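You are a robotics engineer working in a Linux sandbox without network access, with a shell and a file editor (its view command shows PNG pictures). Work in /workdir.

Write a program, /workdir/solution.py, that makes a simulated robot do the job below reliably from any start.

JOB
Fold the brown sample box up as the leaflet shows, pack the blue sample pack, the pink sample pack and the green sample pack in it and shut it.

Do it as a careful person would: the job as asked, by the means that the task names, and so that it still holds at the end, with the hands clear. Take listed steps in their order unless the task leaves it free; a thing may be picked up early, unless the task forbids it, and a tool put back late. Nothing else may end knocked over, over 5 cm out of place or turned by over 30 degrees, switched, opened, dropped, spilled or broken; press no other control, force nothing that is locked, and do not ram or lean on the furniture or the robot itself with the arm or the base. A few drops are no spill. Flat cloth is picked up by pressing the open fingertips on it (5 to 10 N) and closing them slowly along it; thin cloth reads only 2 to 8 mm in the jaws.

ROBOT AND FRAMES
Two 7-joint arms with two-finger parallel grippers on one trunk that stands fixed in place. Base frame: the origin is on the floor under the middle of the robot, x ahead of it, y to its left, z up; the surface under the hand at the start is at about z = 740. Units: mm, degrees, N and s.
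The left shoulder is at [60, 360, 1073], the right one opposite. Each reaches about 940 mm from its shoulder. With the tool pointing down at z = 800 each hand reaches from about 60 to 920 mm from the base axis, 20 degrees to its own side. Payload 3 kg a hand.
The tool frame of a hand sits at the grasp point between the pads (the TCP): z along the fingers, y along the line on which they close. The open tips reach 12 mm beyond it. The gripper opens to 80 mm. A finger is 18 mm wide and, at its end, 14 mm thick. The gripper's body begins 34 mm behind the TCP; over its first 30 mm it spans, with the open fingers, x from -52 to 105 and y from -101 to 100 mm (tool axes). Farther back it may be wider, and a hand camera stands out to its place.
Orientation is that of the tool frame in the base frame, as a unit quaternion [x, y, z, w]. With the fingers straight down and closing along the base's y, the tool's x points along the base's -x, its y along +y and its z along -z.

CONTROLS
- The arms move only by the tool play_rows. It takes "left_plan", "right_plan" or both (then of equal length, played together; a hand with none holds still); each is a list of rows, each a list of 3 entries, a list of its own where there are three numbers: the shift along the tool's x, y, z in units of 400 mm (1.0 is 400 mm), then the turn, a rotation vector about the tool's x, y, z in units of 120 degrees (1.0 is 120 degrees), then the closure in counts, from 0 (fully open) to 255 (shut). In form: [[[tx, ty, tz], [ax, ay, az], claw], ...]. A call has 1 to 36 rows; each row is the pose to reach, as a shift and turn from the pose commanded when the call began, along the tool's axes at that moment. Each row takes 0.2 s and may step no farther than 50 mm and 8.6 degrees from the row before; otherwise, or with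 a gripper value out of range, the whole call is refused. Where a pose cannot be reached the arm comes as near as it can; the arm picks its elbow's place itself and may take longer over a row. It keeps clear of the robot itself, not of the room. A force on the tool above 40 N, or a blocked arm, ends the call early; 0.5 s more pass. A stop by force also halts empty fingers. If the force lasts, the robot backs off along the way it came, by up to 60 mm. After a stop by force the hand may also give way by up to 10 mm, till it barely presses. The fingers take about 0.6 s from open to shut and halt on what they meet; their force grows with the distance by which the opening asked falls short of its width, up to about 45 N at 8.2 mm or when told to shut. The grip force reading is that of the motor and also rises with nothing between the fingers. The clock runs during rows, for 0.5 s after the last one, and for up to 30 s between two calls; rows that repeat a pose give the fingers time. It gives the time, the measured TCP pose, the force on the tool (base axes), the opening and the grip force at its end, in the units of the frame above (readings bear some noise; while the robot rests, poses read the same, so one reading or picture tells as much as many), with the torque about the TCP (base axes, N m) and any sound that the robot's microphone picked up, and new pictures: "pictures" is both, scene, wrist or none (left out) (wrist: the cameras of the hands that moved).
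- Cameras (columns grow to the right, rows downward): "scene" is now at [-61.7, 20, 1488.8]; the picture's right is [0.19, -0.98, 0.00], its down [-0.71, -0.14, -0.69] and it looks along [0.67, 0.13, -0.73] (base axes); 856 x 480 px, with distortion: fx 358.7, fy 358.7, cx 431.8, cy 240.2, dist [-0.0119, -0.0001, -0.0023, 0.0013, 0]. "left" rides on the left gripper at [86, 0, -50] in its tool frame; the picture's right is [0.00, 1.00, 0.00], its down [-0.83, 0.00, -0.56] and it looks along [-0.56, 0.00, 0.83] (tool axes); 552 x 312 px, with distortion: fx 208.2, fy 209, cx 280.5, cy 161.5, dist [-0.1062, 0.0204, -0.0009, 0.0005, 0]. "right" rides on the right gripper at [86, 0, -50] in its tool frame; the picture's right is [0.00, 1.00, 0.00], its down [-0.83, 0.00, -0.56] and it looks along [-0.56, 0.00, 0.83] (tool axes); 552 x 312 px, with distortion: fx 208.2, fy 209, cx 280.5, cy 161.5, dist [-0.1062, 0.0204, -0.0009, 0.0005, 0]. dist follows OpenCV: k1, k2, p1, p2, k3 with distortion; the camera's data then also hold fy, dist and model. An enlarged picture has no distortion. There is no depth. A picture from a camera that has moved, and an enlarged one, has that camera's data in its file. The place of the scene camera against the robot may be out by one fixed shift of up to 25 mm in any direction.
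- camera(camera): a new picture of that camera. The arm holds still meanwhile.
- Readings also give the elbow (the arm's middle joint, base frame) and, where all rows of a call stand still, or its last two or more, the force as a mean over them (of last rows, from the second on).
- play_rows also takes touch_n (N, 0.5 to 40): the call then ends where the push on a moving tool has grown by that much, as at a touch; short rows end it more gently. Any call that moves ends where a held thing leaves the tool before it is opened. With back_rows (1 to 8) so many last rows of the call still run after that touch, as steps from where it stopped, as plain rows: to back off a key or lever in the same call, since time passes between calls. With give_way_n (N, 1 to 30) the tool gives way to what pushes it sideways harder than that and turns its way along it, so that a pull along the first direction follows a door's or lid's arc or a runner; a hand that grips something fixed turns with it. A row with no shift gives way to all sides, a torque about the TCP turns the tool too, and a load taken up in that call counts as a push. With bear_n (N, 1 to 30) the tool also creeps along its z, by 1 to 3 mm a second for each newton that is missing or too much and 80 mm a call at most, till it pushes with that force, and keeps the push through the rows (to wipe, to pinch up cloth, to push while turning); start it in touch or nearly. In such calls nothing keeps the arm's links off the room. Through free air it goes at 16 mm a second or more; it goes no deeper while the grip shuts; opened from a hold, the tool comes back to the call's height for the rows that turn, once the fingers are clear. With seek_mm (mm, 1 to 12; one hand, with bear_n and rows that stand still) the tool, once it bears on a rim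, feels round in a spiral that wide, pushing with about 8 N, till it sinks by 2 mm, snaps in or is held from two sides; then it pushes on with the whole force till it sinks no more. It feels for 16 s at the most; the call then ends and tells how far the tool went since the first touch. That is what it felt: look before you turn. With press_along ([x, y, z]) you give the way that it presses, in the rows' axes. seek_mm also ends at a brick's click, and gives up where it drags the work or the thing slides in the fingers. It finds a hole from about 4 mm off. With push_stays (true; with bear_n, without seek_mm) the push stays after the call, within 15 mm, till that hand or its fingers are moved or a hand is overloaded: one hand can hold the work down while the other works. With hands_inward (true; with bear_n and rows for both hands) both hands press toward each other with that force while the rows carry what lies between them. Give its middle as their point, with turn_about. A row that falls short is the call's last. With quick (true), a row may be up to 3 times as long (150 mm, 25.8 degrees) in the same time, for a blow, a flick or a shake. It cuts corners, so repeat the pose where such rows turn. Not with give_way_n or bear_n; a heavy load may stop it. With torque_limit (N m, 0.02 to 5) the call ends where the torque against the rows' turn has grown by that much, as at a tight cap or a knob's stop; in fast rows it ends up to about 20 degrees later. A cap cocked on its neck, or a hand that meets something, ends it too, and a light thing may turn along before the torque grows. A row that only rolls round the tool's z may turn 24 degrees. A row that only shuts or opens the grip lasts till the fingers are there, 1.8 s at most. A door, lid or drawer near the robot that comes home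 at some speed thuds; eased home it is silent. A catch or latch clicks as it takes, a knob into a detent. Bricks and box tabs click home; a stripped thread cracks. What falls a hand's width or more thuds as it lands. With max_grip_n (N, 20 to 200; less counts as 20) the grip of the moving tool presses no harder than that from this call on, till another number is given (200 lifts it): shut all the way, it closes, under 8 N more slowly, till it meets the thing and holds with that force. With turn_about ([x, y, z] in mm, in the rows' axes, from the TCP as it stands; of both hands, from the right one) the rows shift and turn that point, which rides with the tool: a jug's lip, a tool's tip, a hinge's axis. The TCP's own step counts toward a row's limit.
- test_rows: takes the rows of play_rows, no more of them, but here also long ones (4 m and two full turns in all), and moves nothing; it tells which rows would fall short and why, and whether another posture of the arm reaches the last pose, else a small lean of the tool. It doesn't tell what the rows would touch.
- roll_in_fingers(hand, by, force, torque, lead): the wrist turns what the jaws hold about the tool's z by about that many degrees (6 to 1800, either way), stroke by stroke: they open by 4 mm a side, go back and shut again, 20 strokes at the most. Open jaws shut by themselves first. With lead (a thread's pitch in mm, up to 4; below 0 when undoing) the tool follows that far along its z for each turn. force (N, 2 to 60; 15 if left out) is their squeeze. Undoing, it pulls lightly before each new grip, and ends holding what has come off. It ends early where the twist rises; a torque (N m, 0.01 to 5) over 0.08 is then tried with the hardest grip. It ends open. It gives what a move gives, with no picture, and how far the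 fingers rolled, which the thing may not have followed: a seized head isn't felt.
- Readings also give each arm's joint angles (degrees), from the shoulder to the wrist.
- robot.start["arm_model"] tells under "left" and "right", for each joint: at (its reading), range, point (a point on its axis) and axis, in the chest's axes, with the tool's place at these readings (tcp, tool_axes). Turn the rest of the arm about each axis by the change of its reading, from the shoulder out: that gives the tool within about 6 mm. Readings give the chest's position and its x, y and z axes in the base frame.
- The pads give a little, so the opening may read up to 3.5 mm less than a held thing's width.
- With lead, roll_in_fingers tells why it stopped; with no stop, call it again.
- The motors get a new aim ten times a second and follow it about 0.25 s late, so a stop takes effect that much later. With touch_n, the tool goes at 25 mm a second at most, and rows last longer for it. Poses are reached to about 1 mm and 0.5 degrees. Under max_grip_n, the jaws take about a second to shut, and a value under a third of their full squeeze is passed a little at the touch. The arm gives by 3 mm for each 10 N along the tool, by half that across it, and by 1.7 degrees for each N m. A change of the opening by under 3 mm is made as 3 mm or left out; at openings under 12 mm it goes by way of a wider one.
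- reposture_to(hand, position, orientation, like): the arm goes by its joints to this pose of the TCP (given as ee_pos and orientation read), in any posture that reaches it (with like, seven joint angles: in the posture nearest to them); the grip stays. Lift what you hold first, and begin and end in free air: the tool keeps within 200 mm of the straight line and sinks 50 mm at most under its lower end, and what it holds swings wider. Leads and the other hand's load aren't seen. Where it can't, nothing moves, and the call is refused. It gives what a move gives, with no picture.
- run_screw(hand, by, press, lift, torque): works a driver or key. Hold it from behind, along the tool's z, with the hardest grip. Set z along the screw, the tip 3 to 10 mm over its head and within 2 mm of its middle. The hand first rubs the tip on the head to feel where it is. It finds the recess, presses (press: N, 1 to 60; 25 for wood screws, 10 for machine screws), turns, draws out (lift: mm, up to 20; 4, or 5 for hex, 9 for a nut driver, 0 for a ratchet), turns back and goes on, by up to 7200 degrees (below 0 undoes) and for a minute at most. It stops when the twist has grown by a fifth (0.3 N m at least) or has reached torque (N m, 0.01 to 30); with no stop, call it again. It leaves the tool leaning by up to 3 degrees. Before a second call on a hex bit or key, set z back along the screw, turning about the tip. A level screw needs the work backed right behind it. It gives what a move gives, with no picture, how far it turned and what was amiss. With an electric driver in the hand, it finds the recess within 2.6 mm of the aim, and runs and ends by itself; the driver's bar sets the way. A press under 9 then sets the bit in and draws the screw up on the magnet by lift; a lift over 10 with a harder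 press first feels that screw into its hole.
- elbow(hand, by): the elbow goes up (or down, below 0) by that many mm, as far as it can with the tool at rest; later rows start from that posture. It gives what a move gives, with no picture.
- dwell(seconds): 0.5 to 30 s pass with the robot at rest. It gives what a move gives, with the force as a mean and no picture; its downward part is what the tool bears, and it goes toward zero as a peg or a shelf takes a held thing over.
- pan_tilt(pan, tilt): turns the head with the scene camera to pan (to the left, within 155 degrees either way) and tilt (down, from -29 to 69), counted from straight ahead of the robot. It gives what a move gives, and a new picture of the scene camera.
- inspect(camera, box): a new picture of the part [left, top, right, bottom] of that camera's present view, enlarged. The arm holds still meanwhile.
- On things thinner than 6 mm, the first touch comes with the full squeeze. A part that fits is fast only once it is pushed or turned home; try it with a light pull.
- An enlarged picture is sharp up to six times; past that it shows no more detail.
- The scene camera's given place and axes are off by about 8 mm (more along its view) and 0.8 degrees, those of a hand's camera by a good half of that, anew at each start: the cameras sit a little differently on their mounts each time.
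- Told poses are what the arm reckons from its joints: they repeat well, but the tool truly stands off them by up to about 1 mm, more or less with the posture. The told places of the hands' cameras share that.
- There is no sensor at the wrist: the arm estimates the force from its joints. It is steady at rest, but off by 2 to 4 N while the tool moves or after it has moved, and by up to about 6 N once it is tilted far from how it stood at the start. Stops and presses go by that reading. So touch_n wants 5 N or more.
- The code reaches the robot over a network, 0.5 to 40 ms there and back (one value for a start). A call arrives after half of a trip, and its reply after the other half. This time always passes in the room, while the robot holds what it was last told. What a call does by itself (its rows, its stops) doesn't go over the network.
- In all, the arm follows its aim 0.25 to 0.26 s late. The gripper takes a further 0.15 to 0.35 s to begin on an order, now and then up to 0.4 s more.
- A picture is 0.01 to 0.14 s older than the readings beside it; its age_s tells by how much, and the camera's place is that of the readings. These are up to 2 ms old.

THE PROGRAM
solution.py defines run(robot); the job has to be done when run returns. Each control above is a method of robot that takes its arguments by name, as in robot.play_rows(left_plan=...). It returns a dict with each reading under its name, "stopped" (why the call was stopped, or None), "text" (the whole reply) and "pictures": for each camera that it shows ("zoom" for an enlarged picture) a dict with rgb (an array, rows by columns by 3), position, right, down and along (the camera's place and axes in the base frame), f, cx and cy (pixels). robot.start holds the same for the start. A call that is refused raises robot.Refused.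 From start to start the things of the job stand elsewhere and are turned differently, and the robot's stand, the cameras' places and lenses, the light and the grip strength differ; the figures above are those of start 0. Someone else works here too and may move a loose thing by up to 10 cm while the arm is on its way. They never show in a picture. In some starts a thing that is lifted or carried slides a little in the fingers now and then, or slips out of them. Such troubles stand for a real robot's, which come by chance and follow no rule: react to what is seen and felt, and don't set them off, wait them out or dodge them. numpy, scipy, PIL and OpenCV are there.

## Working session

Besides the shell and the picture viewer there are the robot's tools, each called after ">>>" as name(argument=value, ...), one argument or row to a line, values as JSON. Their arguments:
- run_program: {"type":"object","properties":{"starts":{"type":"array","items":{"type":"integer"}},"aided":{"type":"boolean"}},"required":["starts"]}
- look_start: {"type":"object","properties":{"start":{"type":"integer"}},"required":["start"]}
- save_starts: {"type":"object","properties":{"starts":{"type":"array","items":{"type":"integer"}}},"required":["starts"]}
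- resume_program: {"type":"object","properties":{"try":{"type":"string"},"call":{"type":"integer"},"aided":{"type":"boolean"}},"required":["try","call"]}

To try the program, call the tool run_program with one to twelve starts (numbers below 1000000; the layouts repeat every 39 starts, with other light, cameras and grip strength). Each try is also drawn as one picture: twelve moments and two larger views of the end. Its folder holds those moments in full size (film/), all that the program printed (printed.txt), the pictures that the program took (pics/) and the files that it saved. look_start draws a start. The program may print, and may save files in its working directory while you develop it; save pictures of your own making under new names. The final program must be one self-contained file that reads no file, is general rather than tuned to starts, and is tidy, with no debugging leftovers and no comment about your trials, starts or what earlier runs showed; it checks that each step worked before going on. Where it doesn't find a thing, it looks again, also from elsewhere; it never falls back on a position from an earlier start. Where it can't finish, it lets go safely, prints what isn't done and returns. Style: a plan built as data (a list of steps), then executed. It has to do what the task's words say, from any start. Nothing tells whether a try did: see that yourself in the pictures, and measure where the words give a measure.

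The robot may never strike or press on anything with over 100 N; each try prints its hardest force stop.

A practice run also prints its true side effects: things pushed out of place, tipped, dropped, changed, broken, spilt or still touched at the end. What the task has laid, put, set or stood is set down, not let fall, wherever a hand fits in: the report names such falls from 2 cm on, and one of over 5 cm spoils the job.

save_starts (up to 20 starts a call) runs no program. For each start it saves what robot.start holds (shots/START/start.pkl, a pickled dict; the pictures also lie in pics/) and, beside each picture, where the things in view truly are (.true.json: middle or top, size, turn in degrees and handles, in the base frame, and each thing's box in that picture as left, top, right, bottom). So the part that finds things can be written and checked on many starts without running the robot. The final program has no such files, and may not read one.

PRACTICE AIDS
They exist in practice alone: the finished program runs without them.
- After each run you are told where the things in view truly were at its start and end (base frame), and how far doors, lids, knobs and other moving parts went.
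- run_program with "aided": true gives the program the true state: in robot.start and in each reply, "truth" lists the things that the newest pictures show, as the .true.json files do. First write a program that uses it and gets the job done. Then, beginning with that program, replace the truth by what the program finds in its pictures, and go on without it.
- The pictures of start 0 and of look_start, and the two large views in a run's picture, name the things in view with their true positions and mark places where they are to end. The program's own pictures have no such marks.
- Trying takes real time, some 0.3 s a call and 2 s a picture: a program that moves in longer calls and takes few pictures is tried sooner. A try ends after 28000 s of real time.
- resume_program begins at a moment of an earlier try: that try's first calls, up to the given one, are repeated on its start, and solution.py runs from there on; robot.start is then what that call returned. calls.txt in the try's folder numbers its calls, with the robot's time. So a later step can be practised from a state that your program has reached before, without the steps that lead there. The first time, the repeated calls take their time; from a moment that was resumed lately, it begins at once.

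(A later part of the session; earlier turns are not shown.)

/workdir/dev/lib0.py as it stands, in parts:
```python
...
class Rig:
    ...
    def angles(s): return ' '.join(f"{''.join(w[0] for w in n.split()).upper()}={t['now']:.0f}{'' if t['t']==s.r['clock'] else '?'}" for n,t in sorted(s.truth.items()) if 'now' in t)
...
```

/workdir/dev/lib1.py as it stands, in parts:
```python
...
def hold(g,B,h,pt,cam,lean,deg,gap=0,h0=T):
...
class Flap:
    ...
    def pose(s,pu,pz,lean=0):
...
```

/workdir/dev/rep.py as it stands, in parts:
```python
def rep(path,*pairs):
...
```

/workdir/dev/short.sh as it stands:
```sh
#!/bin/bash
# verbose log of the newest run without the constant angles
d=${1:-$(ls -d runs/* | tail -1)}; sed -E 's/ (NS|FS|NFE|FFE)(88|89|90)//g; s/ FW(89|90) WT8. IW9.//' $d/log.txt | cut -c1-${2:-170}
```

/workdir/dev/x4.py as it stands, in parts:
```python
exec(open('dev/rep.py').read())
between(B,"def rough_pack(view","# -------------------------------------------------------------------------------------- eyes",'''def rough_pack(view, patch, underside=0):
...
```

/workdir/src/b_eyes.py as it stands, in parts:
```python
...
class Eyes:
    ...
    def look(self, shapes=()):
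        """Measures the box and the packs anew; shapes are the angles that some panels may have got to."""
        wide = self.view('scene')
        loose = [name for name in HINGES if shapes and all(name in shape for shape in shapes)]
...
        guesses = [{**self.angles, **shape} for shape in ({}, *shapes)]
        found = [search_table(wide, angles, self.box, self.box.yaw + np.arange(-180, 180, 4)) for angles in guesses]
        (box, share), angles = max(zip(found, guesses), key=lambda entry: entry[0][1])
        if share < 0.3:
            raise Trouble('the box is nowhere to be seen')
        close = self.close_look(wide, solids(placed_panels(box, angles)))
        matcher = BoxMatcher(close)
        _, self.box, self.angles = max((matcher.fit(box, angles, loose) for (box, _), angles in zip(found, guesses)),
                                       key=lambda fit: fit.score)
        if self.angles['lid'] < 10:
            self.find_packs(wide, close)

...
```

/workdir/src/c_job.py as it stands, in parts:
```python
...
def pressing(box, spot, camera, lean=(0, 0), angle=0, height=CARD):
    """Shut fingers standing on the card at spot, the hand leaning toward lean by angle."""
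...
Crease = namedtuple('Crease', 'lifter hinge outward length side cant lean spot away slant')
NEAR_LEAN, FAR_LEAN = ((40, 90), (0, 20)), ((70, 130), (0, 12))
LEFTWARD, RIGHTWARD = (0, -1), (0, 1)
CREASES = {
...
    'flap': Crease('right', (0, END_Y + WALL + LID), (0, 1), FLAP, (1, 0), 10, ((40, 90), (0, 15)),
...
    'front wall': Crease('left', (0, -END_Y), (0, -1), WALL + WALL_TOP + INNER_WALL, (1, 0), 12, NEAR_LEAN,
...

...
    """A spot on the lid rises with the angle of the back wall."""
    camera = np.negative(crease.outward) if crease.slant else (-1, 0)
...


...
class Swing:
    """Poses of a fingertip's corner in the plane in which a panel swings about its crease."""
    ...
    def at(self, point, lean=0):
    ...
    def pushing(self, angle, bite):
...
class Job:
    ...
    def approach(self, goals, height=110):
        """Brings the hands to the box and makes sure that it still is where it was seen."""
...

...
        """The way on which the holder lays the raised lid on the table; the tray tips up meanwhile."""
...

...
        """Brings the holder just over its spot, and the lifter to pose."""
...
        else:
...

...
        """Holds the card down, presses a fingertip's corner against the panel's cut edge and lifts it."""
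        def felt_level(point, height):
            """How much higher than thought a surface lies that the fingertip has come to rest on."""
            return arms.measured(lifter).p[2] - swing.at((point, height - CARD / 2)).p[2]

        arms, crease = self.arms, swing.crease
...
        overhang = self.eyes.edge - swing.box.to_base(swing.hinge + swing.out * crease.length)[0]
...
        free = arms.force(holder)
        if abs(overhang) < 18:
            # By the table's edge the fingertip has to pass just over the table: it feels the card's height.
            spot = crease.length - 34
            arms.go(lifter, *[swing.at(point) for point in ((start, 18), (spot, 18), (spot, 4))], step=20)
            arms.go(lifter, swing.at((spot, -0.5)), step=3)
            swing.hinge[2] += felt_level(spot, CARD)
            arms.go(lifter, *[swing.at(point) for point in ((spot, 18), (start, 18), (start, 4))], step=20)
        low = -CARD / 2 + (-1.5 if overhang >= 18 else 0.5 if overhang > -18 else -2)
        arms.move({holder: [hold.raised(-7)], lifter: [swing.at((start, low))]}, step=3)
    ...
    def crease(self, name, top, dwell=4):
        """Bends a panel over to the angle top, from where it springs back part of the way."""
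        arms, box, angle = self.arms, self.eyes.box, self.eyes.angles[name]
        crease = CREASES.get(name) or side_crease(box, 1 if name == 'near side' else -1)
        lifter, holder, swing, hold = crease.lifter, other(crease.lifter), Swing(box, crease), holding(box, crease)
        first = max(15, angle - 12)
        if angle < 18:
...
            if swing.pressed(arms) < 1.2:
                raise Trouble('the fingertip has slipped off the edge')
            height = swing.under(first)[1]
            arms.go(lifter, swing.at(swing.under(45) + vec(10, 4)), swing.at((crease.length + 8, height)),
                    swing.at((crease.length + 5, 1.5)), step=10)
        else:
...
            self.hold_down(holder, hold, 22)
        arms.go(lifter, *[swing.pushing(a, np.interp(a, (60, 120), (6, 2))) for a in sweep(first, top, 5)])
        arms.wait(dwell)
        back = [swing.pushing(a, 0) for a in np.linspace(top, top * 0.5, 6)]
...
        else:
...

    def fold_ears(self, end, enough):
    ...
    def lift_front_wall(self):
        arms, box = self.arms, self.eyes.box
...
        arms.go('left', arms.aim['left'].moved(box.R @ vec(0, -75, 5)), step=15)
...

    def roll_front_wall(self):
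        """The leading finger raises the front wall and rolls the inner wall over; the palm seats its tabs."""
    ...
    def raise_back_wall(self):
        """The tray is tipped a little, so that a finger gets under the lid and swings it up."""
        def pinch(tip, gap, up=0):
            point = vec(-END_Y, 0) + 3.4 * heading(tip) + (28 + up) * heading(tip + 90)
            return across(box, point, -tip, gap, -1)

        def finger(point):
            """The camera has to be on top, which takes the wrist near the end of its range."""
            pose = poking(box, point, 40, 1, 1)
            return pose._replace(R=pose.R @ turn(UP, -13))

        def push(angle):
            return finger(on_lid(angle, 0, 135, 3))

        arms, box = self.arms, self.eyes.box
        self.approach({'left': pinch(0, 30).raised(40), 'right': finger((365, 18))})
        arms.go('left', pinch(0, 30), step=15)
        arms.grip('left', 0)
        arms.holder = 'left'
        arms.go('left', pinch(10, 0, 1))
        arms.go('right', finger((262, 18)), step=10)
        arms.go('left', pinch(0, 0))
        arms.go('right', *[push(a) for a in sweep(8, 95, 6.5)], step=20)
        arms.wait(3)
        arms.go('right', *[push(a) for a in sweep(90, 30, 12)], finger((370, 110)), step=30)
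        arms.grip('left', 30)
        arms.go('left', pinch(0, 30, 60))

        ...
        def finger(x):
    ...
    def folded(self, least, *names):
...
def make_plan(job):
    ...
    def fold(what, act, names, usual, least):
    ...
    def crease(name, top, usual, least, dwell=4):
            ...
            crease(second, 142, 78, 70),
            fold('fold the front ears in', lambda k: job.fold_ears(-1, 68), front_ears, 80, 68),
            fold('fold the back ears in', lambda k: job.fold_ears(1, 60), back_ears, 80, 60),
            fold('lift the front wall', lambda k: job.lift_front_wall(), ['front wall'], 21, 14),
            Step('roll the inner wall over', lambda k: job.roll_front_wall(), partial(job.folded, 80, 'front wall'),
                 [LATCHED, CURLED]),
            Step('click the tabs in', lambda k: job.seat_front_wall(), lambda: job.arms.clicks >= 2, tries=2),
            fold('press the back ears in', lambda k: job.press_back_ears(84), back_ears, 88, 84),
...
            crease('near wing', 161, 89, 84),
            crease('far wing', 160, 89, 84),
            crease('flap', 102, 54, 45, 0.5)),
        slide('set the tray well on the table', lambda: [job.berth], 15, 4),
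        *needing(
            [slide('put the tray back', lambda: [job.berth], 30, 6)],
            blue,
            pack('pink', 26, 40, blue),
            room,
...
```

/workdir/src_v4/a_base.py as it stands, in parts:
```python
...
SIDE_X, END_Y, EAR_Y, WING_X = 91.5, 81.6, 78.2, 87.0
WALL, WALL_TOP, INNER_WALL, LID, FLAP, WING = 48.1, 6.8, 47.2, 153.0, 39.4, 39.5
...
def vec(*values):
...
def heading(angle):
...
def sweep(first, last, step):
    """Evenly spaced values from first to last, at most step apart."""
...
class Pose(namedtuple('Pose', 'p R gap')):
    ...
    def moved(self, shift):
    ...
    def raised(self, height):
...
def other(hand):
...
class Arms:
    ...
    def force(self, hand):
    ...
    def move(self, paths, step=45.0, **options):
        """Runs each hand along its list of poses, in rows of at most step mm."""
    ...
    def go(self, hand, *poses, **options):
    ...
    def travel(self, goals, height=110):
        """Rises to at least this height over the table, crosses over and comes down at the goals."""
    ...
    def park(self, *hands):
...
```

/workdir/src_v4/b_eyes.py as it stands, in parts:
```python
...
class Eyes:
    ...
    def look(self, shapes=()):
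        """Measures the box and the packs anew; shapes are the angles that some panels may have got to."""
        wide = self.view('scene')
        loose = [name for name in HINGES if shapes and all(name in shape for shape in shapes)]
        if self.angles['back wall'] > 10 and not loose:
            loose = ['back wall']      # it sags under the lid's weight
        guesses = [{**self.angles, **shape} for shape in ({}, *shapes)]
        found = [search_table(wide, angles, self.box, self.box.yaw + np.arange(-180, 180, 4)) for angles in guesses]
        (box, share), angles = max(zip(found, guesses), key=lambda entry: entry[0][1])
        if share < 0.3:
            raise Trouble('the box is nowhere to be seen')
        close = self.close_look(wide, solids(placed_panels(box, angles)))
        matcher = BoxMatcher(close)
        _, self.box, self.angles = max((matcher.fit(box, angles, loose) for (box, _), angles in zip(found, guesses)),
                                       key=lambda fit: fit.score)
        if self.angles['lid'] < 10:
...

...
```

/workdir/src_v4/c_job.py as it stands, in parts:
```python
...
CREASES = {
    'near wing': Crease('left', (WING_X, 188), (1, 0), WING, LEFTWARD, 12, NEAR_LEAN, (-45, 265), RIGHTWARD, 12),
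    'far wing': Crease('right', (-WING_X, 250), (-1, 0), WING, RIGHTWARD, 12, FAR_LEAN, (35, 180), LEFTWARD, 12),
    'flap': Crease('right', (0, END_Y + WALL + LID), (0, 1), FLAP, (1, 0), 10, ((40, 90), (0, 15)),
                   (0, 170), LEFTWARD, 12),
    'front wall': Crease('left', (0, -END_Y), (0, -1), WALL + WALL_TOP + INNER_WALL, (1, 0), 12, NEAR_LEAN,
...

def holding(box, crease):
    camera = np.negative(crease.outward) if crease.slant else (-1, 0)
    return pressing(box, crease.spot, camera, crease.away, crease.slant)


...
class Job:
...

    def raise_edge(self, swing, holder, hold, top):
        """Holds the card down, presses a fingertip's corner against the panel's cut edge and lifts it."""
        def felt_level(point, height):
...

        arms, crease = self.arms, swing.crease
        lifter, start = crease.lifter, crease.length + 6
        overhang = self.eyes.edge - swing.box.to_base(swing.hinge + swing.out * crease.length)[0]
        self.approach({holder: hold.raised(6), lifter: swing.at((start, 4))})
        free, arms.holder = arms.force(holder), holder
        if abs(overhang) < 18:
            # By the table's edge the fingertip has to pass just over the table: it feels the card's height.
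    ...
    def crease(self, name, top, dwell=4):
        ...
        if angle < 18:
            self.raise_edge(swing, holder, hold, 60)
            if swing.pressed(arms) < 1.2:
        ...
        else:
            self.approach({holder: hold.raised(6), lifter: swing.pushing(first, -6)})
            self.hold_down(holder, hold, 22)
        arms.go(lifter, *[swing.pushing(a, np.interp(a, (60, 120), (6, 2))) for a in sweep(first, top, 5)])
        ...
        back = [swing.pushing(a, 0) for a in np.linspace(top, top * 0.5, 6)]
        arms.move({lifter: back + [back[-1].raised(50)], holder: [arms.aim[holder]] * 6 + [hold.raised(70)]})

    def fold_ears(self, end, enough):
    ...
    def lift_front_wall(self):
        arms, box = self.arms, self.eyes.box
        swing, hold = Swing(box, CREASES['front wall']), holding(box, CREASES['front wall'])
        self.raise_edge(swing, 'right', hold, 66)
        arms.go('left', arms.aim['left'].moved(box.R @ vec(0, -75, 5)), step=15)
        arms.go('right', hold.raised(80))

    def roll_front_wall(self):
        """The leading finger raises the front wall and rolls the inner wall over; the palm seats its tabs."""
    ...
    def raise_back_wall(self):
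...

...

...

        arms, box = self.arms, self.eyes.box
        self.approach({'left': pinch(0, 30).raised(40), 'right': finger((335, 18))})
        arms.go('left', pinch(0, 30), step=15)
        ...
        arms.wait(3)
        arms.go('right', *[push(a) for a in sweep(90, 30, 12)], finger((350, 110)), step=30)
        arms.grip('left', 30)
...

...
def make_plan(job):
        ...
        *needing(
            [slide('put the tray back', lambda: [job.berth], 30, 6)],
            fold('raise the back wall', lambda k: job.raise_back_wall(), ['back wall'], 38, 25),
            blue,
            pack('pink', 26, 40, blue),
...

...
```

```bash
cd /workdir && dev/short.sh "" 150 | sed -E 's/ w[0-9.]+ g[0-9]+//g' | grep -v 'L\[-\?[0-9.]* -9[0-9]' | grep -v '\[[-0-9.]* \(-53\|4[56]\)[0-9]\.' | head -70
```

```text
edge 342 left 448 station 499 -40 box(504,-42,177) NBE88 FBE88 NW89 FW92 F54 BW38  b(-51,1,12,-89) p(-10,2,12,-89) g(38,1,12,89) err(1.2,0.1,-0.6) NS+
4 t576 shut the lid 
      9 R[-0.2 24.8 125.8] f[-0.2 2.8 0.4] box(504,-42,177) NBE90 FBE90 NW89 FW92 F54 BW90 L45
      10 R[-0.0 38.1 112.2] f[-0.1 2.0 1.7] box(504,-43,177) NBE90 FBE90 NW89 FW92 F53 BW90 L45
      11 R[-0.1 73.0 69.5] f[-0.8 4.3 1.0] box(504,-43,177) NBE90 FBE90 NW89 FW92 F53 BW90 L49
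      12 L[0.4 -142.3 197.7] f[-2.5 0.9 1.7] box(505,-39,177) NBE90 FBE90 NW89 FW92 F53 BW90 L47
      13 L[0.5 -70.6 148.6] f[-1.3 0.4 2.8] box(505,-38,177) NBE90 FBE90 NW89 FW92 F72 BW90 L48
      14 L[-0.1 -83.9 63.6] f[0.9 -0.4 1.3] R[-0.3 60.1 61.5] f[-0.1 2.7 0.7] box(505,-40,177) NBE89 FBE89 NW89 FW92 F94 BW86 L83
   TROUBLE aborted
      15 R[0.3 81.2 116.9] f[0.1 -0.4 -1.4] box(505,-42,176) NBE89 FBE89 NW89 FW92 F62 BW84 L68
      16 L[0.4 -104.0 120.2] f[-0.5 0.8 1.8] box(505,-42,176) NBE88 FBE88 NW89 FW92 F54 BW73 L56
22 t613 shut the lid #2 <- box(505,-42,176) NBE88 FBE88 NW89 FW92 F54 BW49 L40 err(1.2,0.5,0.2) NFE+90 FFE+90
      28 R[-0.4 24.6 125.2] f[0.4 1.5 0.2] box(505,-43,176) NBE89 FBE89 NW89 FW91 F54 BW84 L53
      29 R[0.1 38.2 112.3] f[0.8 0.6 1.8] box(505,-43,176) NBE89 FBE89 NW89 FW91 F54 BW80 L60
      30 R[-0.1 73.0 69.3] f[-0.7 3.2 -1.0] box(505,-43,176) NBE90 FBE90 NW89 FW91 F54 BW90 L50
      31 L[-0.4 -142.9 197.8] f[-2.2 0.7 -1.0] box(505,-38,176) NBE89 FBE89 NW89 FW91 F54 BW86 L54
      32 L[-0.5 -70.5 148.8] f[-1.4 0.8 1.4] box(505,-38,176) NBE89 FBE89 NW89 FW91 F58 BW85 L56
      33 L[-0.1 -84.5 63.3] f[-1.5 -1.4 0.7] R[-0.2 59.8 61.4] f[1.1 3.5 1.7] box(505,-40,176) NBE89 FBE89 NW89 FW91 F93 BW86 L83
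   TROUBLE aborted
      34 R[0.1 81.5 116.7] f[-0.0 0.6 -0.1] box(505,-42,176) NBE89 FBE89 NW89 FW91 F61 BW84 L67
      35 L[0.5 -104.5 120.0] f[-2.3 3.8 -0.3] box(505,-42,176) NBE88 FBE88 NW89 FW91 F54 BW73 L57
41 t651 shut the lid #3 <- box(505,-42,176) NBE88 FBE88 NW89 FW91 F54 BW49 L43 err(0.9,0.4,0.1) NFE+90 FFE+90
      47 R[-0.1 24.5 125.7] f[-0.3 1.3 0.5] box(505,-42,176) NBE89 FBE89 NW89 FW91 F54 BW83 L55
      48 R[-0.1 38.2 111.7] f[-0.2 0.8 0.9] box(505,-42,176) NBE89 FBE89 NW89 FW91 F54 BW80 L60
      49 R[-0.4 72.9 69.0] f[0.6 4.3 0.8] box(505,-42,176) NBE90 FBE90 NW89 FW91 F54 BW90 L50
      50 L[0.1 -142.1 197.8] f[-0.6 0.9 1.3] box(505,-37,176) NBE89 FBE89 NW89 FW91 F54 BW84 L57
      51 L[0.4 -69.7 148.5] f[-1.6 1.8 1.0] box(505,-36,176) NBE89 FBE89 NW89 FW91 F59 BW83 L58
      52 L[0.0 -84.9 63.2] f[-0.2 -2.5 2.5] R[-0.2 59.6 61.2] f[-0.9 3.7 0.5] box(504,-40,176) NBE89 FBE89 NW89 FW90 F92 BW87 L83
   TROUBLE aborted
      53 R[0.3 81.1 116.5] f[-0.8 -0.5 0.4] box(504,-44,176) NBE89 FBE89 NW89 FW90 F59 BW83 L66
      54 L[0.0 -104.2 120.0] f[-0.0 1.8 1.0] box(504,-45,176) NBE88 FBE88 NW89 FW90 F54 BW73 L58
60 t687 shut the lid #4 <- box(505,-44,176) NBE88 FBE88 NW89 FW90 F54 BW50 L45 err(0.5,-0.4,-0.1) NFE+90 FFE+90
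      65 R[0.8 23.8 125.4] f[-0.2 1.4 -0.5] box(505,-44,176) NBE89 FBE89 NW89 FW90 F54 BW83 L55
      66 R[0.2 37.5 111.8] f[-0.4 -0.0 2.8] box(505,-44,176) NBE89 FBE89 NW89 FW90 F54 BW80 L60
      67 R[-0.4 72.7 69.8] f[0.1 2.8 -0.2] box(505,-44,176) NBE90 FBE90 NW89 FW90 F54 BW90 L50
      68 L[0.3 -143.1 197.5] f[-0.7 1.7 0.4] box(505,-39,176) NBE89 FBE89 NW89 FW90 F54 BW83 L58
      69 L[-0.2 -69.8 148.5] f[-0.9 -0.2 2.0] box(505,-38,176) NBE89 FBE89 NW89 FW90 F59 BW81 L59
      70 L[-0.3 -84.7 63.4] f[-0.2 -2.6 2.2] R[-0.1 59.9 61.6] f[0.4 4.6 0.6] box(505,-42,176) NBE89 FBE89 NW89 FW90 F93 BW86 L83
      71 R[0.2 57.4 59.7] f[-0.6 4.2 1.9] box(505,-42,176) NBE89 FBE89 NW89 FW90 F90 BW87 L88
      72 L[-0.4 -132.0 97.5] f[-0.3 2.4 1.1] box(505,-41,176) NBE89 FBE89 NW89 FW90 F90 BW87 L88
      73 R[0.3 53.6 57.4] f[2.1 2.4 10.7] box(505,-41,176) NBE92 FBE92 NW89 FW90 F87 BW89 L93
      74 L[74.9 -540.6 190.0] f[-0.8 0.5 0.9] box(505,-41,176) NBE91 FBE91 NW89 FW90 F86 BW89 L94
      75 R[-0.1 68.0 134.2] f[1.1 0.3 0.9] box(505,-41,176) NBE90 FBE90 NW89 FW90 F85 BW88 L95
    ok box(505,-41,176) NBE90 FBE90 NW89 FW90 F85 BW88 L95  b(-50,4,12,-89) p(-10,5,12,-89) g(38,4,12,89) err(1.0,0.2,-0.5) NFE+90 FFE+90 L-5
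end 78
```

```bash
cd /workdir && rm -rf src_v4 && cp -r src src_v4 && cat > fin <<'E'
#!/bin/bash
# clean build
cd /workdir; d=${1:-src}; cat $d/a_base.py $d/b_eyes.py $d/c_job.py > solution.py; python3 -m py_compile solution.py && wc -l solution.py
E
chmod +x fin && python3 - <<'E'
exec(open('dev/rep.py').read())
rep(B,"""        if self.angles['back wall'] > 10 and not loose:
            loose = ['back wall']      # it sags under the lid's weight
""","""        if self.angles['back wall'] > 10 and 'back wall' not in loose:
            loose.insert(0, 'back wall')      # it sags under the lid's weight
""")
rep(C,"""'near wing': Crease('left', (WING_X, 188), (1, 0), WING, LEFTWARD, 12, NEAR_LEAN, (-45, 265), RIGHTWARD, 12),
    'far wing': Crease('right', (-WING_X, 250), (-1, 0), WING, RIGHTWARD, 12, FAR_LEAN, (35, 180), LEFTWARD, 12),""",
"""'near wing': Crease('left', (WING_X, 210), (1, 0), WING, LEFTWARD, 12, NEAR_LEAN, (-45, 272), RIGHTWARD, 12),
    'far wing': Crease('right', (-WING_X, 252), (-1, 0), WING, RIGHTWARD, 12, FAR_LEAN, (40, 210), LEFTWARD, 12),""",
"(0, 170), LEFTWARD, 12),","(0, 180), LEFTWARD, 12),",
"""def holding(box, crease):
    camera = np.negative(crease.outward) if crease.slant else (-1, 0)
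    return pressing(box, crease.spot, camera, crease.away, crease.slant)
""","""def holding(box, crease, wall=0):
    \"\"\"A spot on the lid rises with the angle of the back wall.\"\"\"
    camera = np.negative(crease.outward) if crease.slant else (-1, 0)
    rise = (crease.spot[1] - END_Y) * (heading(wall) - heading(0))
    return pressing(box, crease.spot, camera, crease.away, crease.slant).moved(box.R @ vec(0, *rise))
""",
"""    def raise_edge(self, swing, holder, hold, top):
""","""    def holder_arc(self, crease):
        \"\"\"The way on which the holder lays the raised lid on the table; the tray tips up meanwhile.\"\"\"
        return [holding(self.eyes.box, crease, a).raised(6) for a in sweep(self.eyes.angles['back wall'] + 16, 0, 6)]

    def close_in(self, crease, pose):
        \"\"\"Brings the holder just over its spot, and the lifter to pose.\"\"\"
        holder = self.arms.holder = other(crease.lifter)
        if self.folded(10, 'back wall'):
            arc = self.holder_arc(crease)
            self.approach({holder: arc[0]})
            self.arms.go(holder, *arc, step=15)
            self.arms.travel({crease.lifter: pose})
        else:
            self.approach({holder: holding(self.eyes.box, crease).raised(6), crease.lifter: pose})

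    def raise_edge(self, swing, top):
""",
"""        lifter, start = crease.lifter, crease.length + 6
""","""        lifter, holder, hold, start = crease.lifter, other(crease.lifter), holding(swing.box, crease), crease.length + 6
""",
"""        self.approach({holder: hold.raised(6), lifter: swing.at((start, 4))})
        free, arms.holder = arms.force(holder), holder
""","""        self.close_in(crease, swing.at((start, 4)))
        free = arms.force(holder)
""",
"self.raise_edge(swing, holder, hold, 60)","self.raise_edge(swing, 60)",
"            self.approach({holder: hold.raised(6), lifter: swing.pushing(first, -6)})\n","            self.close_in(crease, swing.pushing(first, -6))\n",
"""        arms.move({lifter: back + [back[-1].raised(50)], holder: [arms.aim[holder]] * 6 + [hold.raised(70)]})
""","""        arms.go(lifter, *back, back[-1].raised(50))
        if self.folded(10, 'back wall'):
            arms.park(lifter)
            arms.go(holder, *self.holder_arc(crease)[::-1], step=15)
        else:
            arms.go(holder, hold.raised(70))
""",
"""        swing, hold = Swing(box, CREASES['front wall']), holding(box, CREASES['front wall'])
        self.raise_edge(swing, 'right', hold, 66)
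""","""        self.raise_edge(Swing(box, CREASES['front wall']), 66)
""",
"        arms.go('right', hold.raised(80))\n\n    def roll_front_wall","        arms.go('right', arms.aim['right'].raised(85))\n\n    def roll_front_wall",
"'right': finger((335, 18))})","'right': finger((365, 18))})",
"finger((350, 110)), step=30)","finger((370, 110)), step=30)",
"""            crease('near wing', 161, 89, 84),""","""            fold('raise the back wall', lambda k: job.raise_back_wall(), ['back wall'], 36, 25),
            crease('near wing', 161, 89, 84),""",
"""            fold('raise the back wall', lambda k: job.raise_back_wall(), ['back wall'], 38, 25),
""","")
E
grep -h ' t[0-9]* ' runs/081_start540/log.txt | head -30; ./mr 081_start540 $(grep -h -m1 'fold the near wing' runs/081_start540/log.txt | cut -d' ' -f1) 'raise the back wall' "UNTIL='pack the blue'"
```

```text
27 t44 fold the near side up 
43 t79 lay the blank square 
53 t95 fold the far side up 
69 t131 fold the front ears in 
91 t178 fold the back ears in 
113 t224 lift the front wall 
125 t246 roll the inner wall over 
151 t297 press the back ears in 
164 t325 fold the near wing up 
180 t366 fold the far wing up 
196 t404 fold the flap up 
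210 t433 raise the back wall 
227 t467 pack the blue pack 
244 t495 pack the pink pack 
262 t522 make room for the green pack 
270 t539 pack the green pack 
288 t565 leave room for the wings 
298 t582 shut the lid 
state of call 164
```

```bash
cd /workdir && ls && wc -l src/*.py && tail -20 solution.py
```

```text
L
P
S
__pycache__
arm.py
dev
dump.py
feas.py
fin
geo.py
m.png
mk
mont.py
mr
mx
pics
prof.py
rect.py
runs
shots
solution.py
src
src_v1
src_v2
src_v3
src_v4
start0
stats.py
t_a.py
  303 src/a_base.py
  534 src/b_eyes.py
   55 src/b_truth.py
  804 src/c_job.py
  115 src/z_debug.py
 1811 total
    p=_pb(s,hand,c); q=s.box.to_local(p.origin)
    if p.underside>3: log(f'   below {c} ({q[0]:.0f},{q[1]:.0f},{p.underside+9:.0f},{wrap(p.yaw-s.box.yaw,180):.0f}) true',_packs())
    return p
Eyes.pack_below=_dpb
SPLIT=[]
_mv=Arms.move
def _dmv(s,paths,step=45.0,**o):
    if SPLIT and SPLIT[0]<=_N[0]<=SPLIT[1] and len(list(paths.values())[0])>1:
        for ps in zip(*paths.values()): _mv(s,{h:[p] for h,p in zip(paths,ps)},step,**o)
    else: _mv(s,paths,step,**o)
Arms.move=_dmv
ABORT=[]
_mv2=Arms.move
def _dmv2(s,paths,step=45.0,**o):
    _mv2(s,paths,step,**o)
    if ABORT and 'shut' in _STEP[0] and _tang().get('lid',0)>ABORT[0]: ABORT.pop(0); raise Trouble('aborted')
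Arms.move=_dmv2
SAVE=True; VERBOSE=(); FROM=[None]; UNTIL=None; SEED={}; RESUME=None
VERBOSE=('',); RESUME={'cams': {'scene': ([-3.581, 4.357, 8.18, -0.144, -0.097, -0.67], [-0.117, -0.1333]), 'left': ([-1.068, 2.215, -4.212, 0.135, 0.01, 0.026], [-0.0612, 0.0073]), 'right': ([1.073, -2.547, 8.712, -0.07, -0.104, 0.122], [-0.0835, -0.0451]), 'zoom': ([-3.581, 4.357, 8.18, -0.144, -0.097, -0.67], [-0.117, -0.1333])}, 'edge': 342.0, 'left': 448.0, 'station': (499.0, -40.0), 'box': (499.0, -41.0, 179.0), 'angles': {'near side': 88.9, 'far side': 88.9, 'near front ear': 89.6, 'far front ear': 89.6, 'near back ear': 87.6, 'far back ear': 87.4, 'front wall': 89.4, 'wall top': 87.1, 'inner wall': 92.0, 'back wall': -0.0, 'lid': -0.0, 'near wing': 0.2, 'far wing': 0.2, 'flap': 0.1}, 'packs': {'blue': (435.0, 219.0, 145.0), 'pink': (607.0, 288.0, -156.0), 'green': (726.0, 190.0, -84.0)}}; FROM=['raise the back wall']
UNTIL='pack the blue'
```

```bash
cd /workdir && cat src/a_base.py
```

```text
"""Folds a flat mailer box up, packs three sample packs in it and shuts it.

Lengths are in mm and angles in degrees.  The box frame has its origin on the table under the
middle of the box's floor, y toward the lid and z up.  The box is worked on with the lid to the
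robot's right, so that its +x side is the near one.
"""
from collections import namedtuple
from contextlib import suppress
from functools import partial

import cv2
import numpy as np
from scipy.optimize import least_squares
from scipy.spatial.transform import Rotation

TABLE = 740.0                 # height of the table top
CARD = 2.7                    # thickness of the card
PACK = (104.0, 40.0, 18.0)
COLOURS = ('blue', 'pink', 'green')

# The blank, as distances from the middle of the floor or between creases.
SIDE_X, END_Y, EAR_Y, WING_X = 91.5, 81.6, 78.2, 87.0
WALL, WALL_TOP, INNER_WALL, LID, FLAP, WING = 48.1, 6.8, 47.2, 153.0, 39.4, 39.5

# The hands.
HANDS = ('left', 'right')
TIP, FINGER, HALF_PAD = 11.7, 14.0, 9.0   # tip beyond the TCP, its thickness and half its width
SHOULDER = {'left': (60.0, 360.0), 'right': (60.0, -360.0)}
REST_JOINTS = [-115.6, 49.4, 96.0, 144.3, -59.5, 61.2, -67.3]   # elbow out, clear of the view


class Trouble(Exception):
    """A step could not go on as planned."""


# ---------------------------------------------------------------------------------- geometry

def vec(*values):
    return np.array(values, float)


def unit(v):
    return np.asarray(v, float) / np.linalg.norm(v)


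def heading(angle):
    return vec(np.cos(np.radians(angle)), np.sin(np.radians(angle)))


def wrap(angle, period=360):
    return (angle + period / 2) % period - period / 2


def turn(axis, angle):
    return Rotation.from_rotvec(unit(axis) * np.radians(angle)).as_matrix()


def angle_between(a, b):
    return np.degrees(Rotation.from_matrix(a.T @ b).magnitude())


def axes(z, x):
    """The orientation with this z axis and its x axis as near to x as can be."""
    z = unit(z)
    x = unit(x - z * np.dot(x, z))
    return np.column_stack([x, np.cross(z, x), z])


def sweep(first, last, step):
    """Evenly spaced values from first to last, at most step apart."""
    return np.linspace(first, last, int(np.ceil(abs(last - first) / step)) + 1)


def clearance(a, b):
    """The distance, seen from above, between the hulls of two sets of points; below 0 where they overlap."""
    return ((b[:, :2] @ BEARINGS).min(0) - (a[:, :2] @ BEARINGS).max(0)).max()


BEARINGS = heading(np.arange(0, 360, 0.5))
UP = vec(0, 0, 1)
DOWNWARD = axes(-UP, vec(-1, 0, 0))


class Pose(namedtuple('Pose', 'p R gap')):
    """Place and orientation of a TCP, and the opening of its jaws."""

    def moved(self, shift):
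        return self._replace(p=self.p + shift)

    def raised(self, height):
        return self.moved(UP * height)

    def opened(self, gap):
        return self._replace(gap=gap)


class Frame:
    """A place on the table and a turn about the vertical."""

    def __init__(self, x, y, yaw):
        self.x, self.y, self.yaw = x, y, yaw
        self.origin, self.R = vec(x, y, TABLE), turn(UP, yaw)

    def to_base(self, points):
        return self.origin + np.asarray(points, float) @ self.R.T

    def to_local(self, points):
        return (np.asarray(points, float) - self.origin) @ self.R

    def tool(self, tip, z, x, gap=0):
        """The pose with the middle of the fingertips at tip; all given in this frame."""
        return Pose(self.to_base(tip - unit(z) * TIP), self.R @ axes(z, x), gap)

    def toward(self, other, share):
        return Frame(*(vec(self.x, self.y) * (1 - share) + vec(other.x, other.y) * share),
                     self.yaw + wrap(other.yaw - self.yaw) * share)

    def near(self, other, distance, angle):
        return (np.linalg.norm(self.origin - other.origin) < distance
                and abs(wrap(self.yaw - other.yaw)) < angle)


# -------------------------------------------------------------------------------------- arms

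def other(hand):
    return 'right' if hand == 'left' else 'left'


def rest_pose(hand, gap):
    side = 1 if hand == 'left' else -1
    return Pose(vec(470, 500 * side, 930), turn(UP, -90 * side) @ DOWNWARD, gap)


def yaw_and_tilt(R, hand):
    """Splits an orientation into a turn within this wrist's range and a tilt vector."""
    axis = np.cross(-UP, R[:, 2])
    size = np.linalg.norm(axis)
    tilt = axis * np.arctan2(size, -R[2, 2]) / max(size, 1e-9)
    x = Rotation.from_rotvec(-tilt).apply(R[:, 0])
    middle = -60 if hand == 'left' else 60
    return middle + wrap(np.degrees(np.arctan2(-x[1], -x[0])) - middle), tilt


def between(a, b, share):
    rotvec = Rotation.from_matrix(a.R.T @ b.R).as_rotvec()
    return Pose(a.p + (b.p - a.p) * share, a.R @ Rotation.from_rotvec(rotvec * share).as_matrix(), b.gap)


def row(start, pose):
    rotvec = Rotation.from_matrix(start.R.T @ pose.R).as_rotvec()
    return [(start.R.T @ (pose.p - start.p) / 400).tolist(), (np.degrees(rotvec) / 120).tolist(),
            int(round(255 * (1 - np.clip(pose.gap, 0, 80) / 80)))]


class Arms:
    """Moves the hands through poses given in the base frame."""

    def __init__(self, robot):
        self.robot, self.readings, self.clicks = robot, dict(robot.start), 0
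        self.aim = {hand: self.measured(hand) for hand in HANDS}
        self.aim_is_exact = dict.fromkeys(HANDS, False)
        self.holder = 'right'     # the hand that steadies the work

    def call(self, control, **arguments):
        try:
            reply = getattr(self.robot, control)(**arguments)
        except self.robot.Refused as refusal:
            raise Trouble(f'{control} was refused: {refusal}')
        self.readings.update(reply)
        self.clicks += sum(line.count('click') for line in reply['text'].split('\n') if 'heard' in line)
        return reply

    def measured(self, hand):
        R = Rotation.from_quat(self.readings[hand + '_orientation']).as_matrix()
        return Pose(vec(*self.readings[hand + '_ee_pos']), R, self.width(hand))

    def width(self, hand):
        return self.readings[hand + '_grip_width']

    def force(self, hand):
        return vec(*self.readings[hand + '_wrist_force'])

    def wait(self, seconds):
        self.call('dwell', seconds=seconds)

    def move(self, paths, step=45.0, **options):
        """Runs each hand along its list of poses, in rows of at most step mm."""
        rows, last = [], self.aim
        for poses in zip(*paths.values()):
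            goal = dict(zip(paths, poses))
            count = max(max(np.linalg.norm(goal[h].p - last[h].p) / step,
                            angle_between(last[h].R, goal[h].R) / 8, 1) for h in goal)
            shares = np.linspace(0, 1, int(np.ceil(count)) + 1)[1:]
            rows += [{h: between(last[h], goal[h], share) for h in goal} for share in shares]
            last = goal
        while rows:
            count = 1
            while count < min(36, len(rows)) and all(
                    angle_between(self.aim[h].R, rows[count][h].R) < 115 for h in paths):
                count += 1
            batch, rows = rows[:count], rows[count:]
            plans = {h + '_plan': [row(self.aim[h], r[h]) for r in batch] for h in paths}
            reply = self.call('play_rows', **plans, **options)
            self.aim = {**self.aim, **batch[-1]}
            short = [line for line in reply['text'].split('\n') if 'out of reach' in line]
            if short or 'bear_n' in options:
                self.aim_is_exact.update(dict.fromkeys(paths, False))
            why = reply['stopped'] or (short[0] if short and not all(map(self.arrived, paths)) else None)
            if why:
                for hand in HANDS if 'limit' in why else paths:
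                    self.aim[hand] = self.measured(hand).opened(self.aim[hand].gap)
                    self.aim_is_exact[hand] = False
                if 'held thing left' not in why:
                    raise Trouble(why)
                self.move({h: [batch[-1][h]] for h in paths}, step=min(step, 10), **options)

    def given(self, hand):
        """How far the hand stands off its aim."""
        return self.measured(hand).p - self.aim[hand].p

    def arrived(self, hand):
        return np.linalg.norm(self.given(hand)) < 3 and angle_between(self.measured(hand).R, self.aim[hand].R) < 2

    def go(self, hand, *poses, **options):
        self.move({hand: poses}, **options)

    def grip(self, hand, gap, **options):
        self.go(hand, self.aim[hand].opened(gap), **options)

    def feel(self, hand, goal, force):
        """Goes straight toward goal; tells whether it touched something on the way."""
        start = self.aim[hand]
        try:
            self.go(hand, goal, step=5, touch_n=force)
        except Trouble as trouble:
            if 'as much as was asked' not in str(trouble):
                raise
            way = unit(goal.p - start.p)
            self.aim[hand] = goal._replace(p=start.p + way * (way @ (self.aim[hand].p - start.p)))
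            return True
        return False

    def bear(self, hand, force, free):
        """Presses down with this force; free is the force read before the touch."""
        for _ in range(4):
            missing = force - (self.force(hand) - free)[2]
            if abs(missing) < 1.5:
                break
            self.go(hand, self.aim[hand].raised(-np.clip(missing / 2.6, -6, 6)), step=2)

    def crossing(self, hand, goal, z, count):
        """Poses at the height z on the straight way to goal, turning within the wrist's range."""
        start = self.aim[hand]
        (yaw0, tilt0), (yaw1, tilt1) = yaw_and_tilt(start.R, hand), yaw_and_tilt(goal.R, hand)
        a, b = vec(*start.p[:2], z), vec(*goal.p[:2], z)
        poses = [start._replace(p=a)]
        for k in np.linspace(0, 1, count + 1)[1:]:
            tilt = Rotation.from_rotvec(tilt0 + (tilt1 - tilt0) * k).as_matrix()
            poses.append(Pose(a + (b - a) * k, tilt @ turn(UP, yaw0 + (yaw1 - yaw0) * k) @ DOWNWARD, goal.gap))
        return poses

    def travel(self, goals, height=110):
        """Rises to at least this height over the table, crosses over and comes down at the goals."""
        turns = [abs(yaw_and_tilt(goal.R, h)[0] - yaw_and_tilt(self.aim[h].R, h)[0]) for h, goal in goals.items()]
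        count = int(max(turns) // 30) + 1
        self.move({h: self.crossing(h, goal, max(TABLE + height, self.aim[h].p[2], goal.p[2]), count) + [goal]
                   for h, goal in goals.items()})

    def settle(self, hand):
        """Goes to the rest pose by the joints, which also makes the aim exact again."""
        pose = rest_pose(hand, self.aim[hand].gap)
        self.call('reposture_to', hand=hand, position=pose.p.tolist(), like=REST_JOINTS,
                  orientation=Rotation.from_matrix(pose.R).as_quat().tolist())
        self.aim[hand], self.aim_is_exact[hand] = pose, True

    def away(self, hands):
        return [hand for hand in hands if np.linalg.norm(self.aim[hand].p - rest_pose(hand, 0).p) > 1]

    def park(self, *hands):
        hands = hands or HANDS
        if self.away(hands):
            self.travel({hand: rest_pose(hand, self.aim[hand].gap) for hand in self.away(hands)})
        for hand in hands:
            bent = np.abs(np.subtract(self.readings[hand + '_joint angles'], REST_JOINTS)).max()
            if bent > 8 or not self.aim_is_exact[hand] or not self.arrived(hand):
                self.settle(hand)

    def let_go(self):
        """Sets down what is held, draws the hands back along their fingers (the steadying one last) and parks them."""
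        for hand in self.away((other(self.holder), self.holder)):
            with suppress(Trouble):
                if self.width(hand) > 30 and self.aim[hand].gap == 0:
                    self.feel(hand, self.aim[hand].raised(TABLE - self.aim[hand].p[2]), 7)
                    self.grip(hand, self.width(hand) + 6, max_grip_n=200)
                elif 1.5 < self.width(hand) < 30:
                    self.grip(hand, min(self.width(hand) + 30, 42))
                self.go(hand, self.aim[hand].moved(-self.aim[hand].R[:, 2] * 60), step=15)
        for height in (230, 160):
            for hand in sorted(self.away(HANDS), key=lambda h: -self.aim[h].p[2]):
                with suppress(Trouble):
                    self.travel({hand: rest_pose(hand, self.aim[hand].gap)}, height)
        for hand in HANDS:
            self.settle(hand)
```

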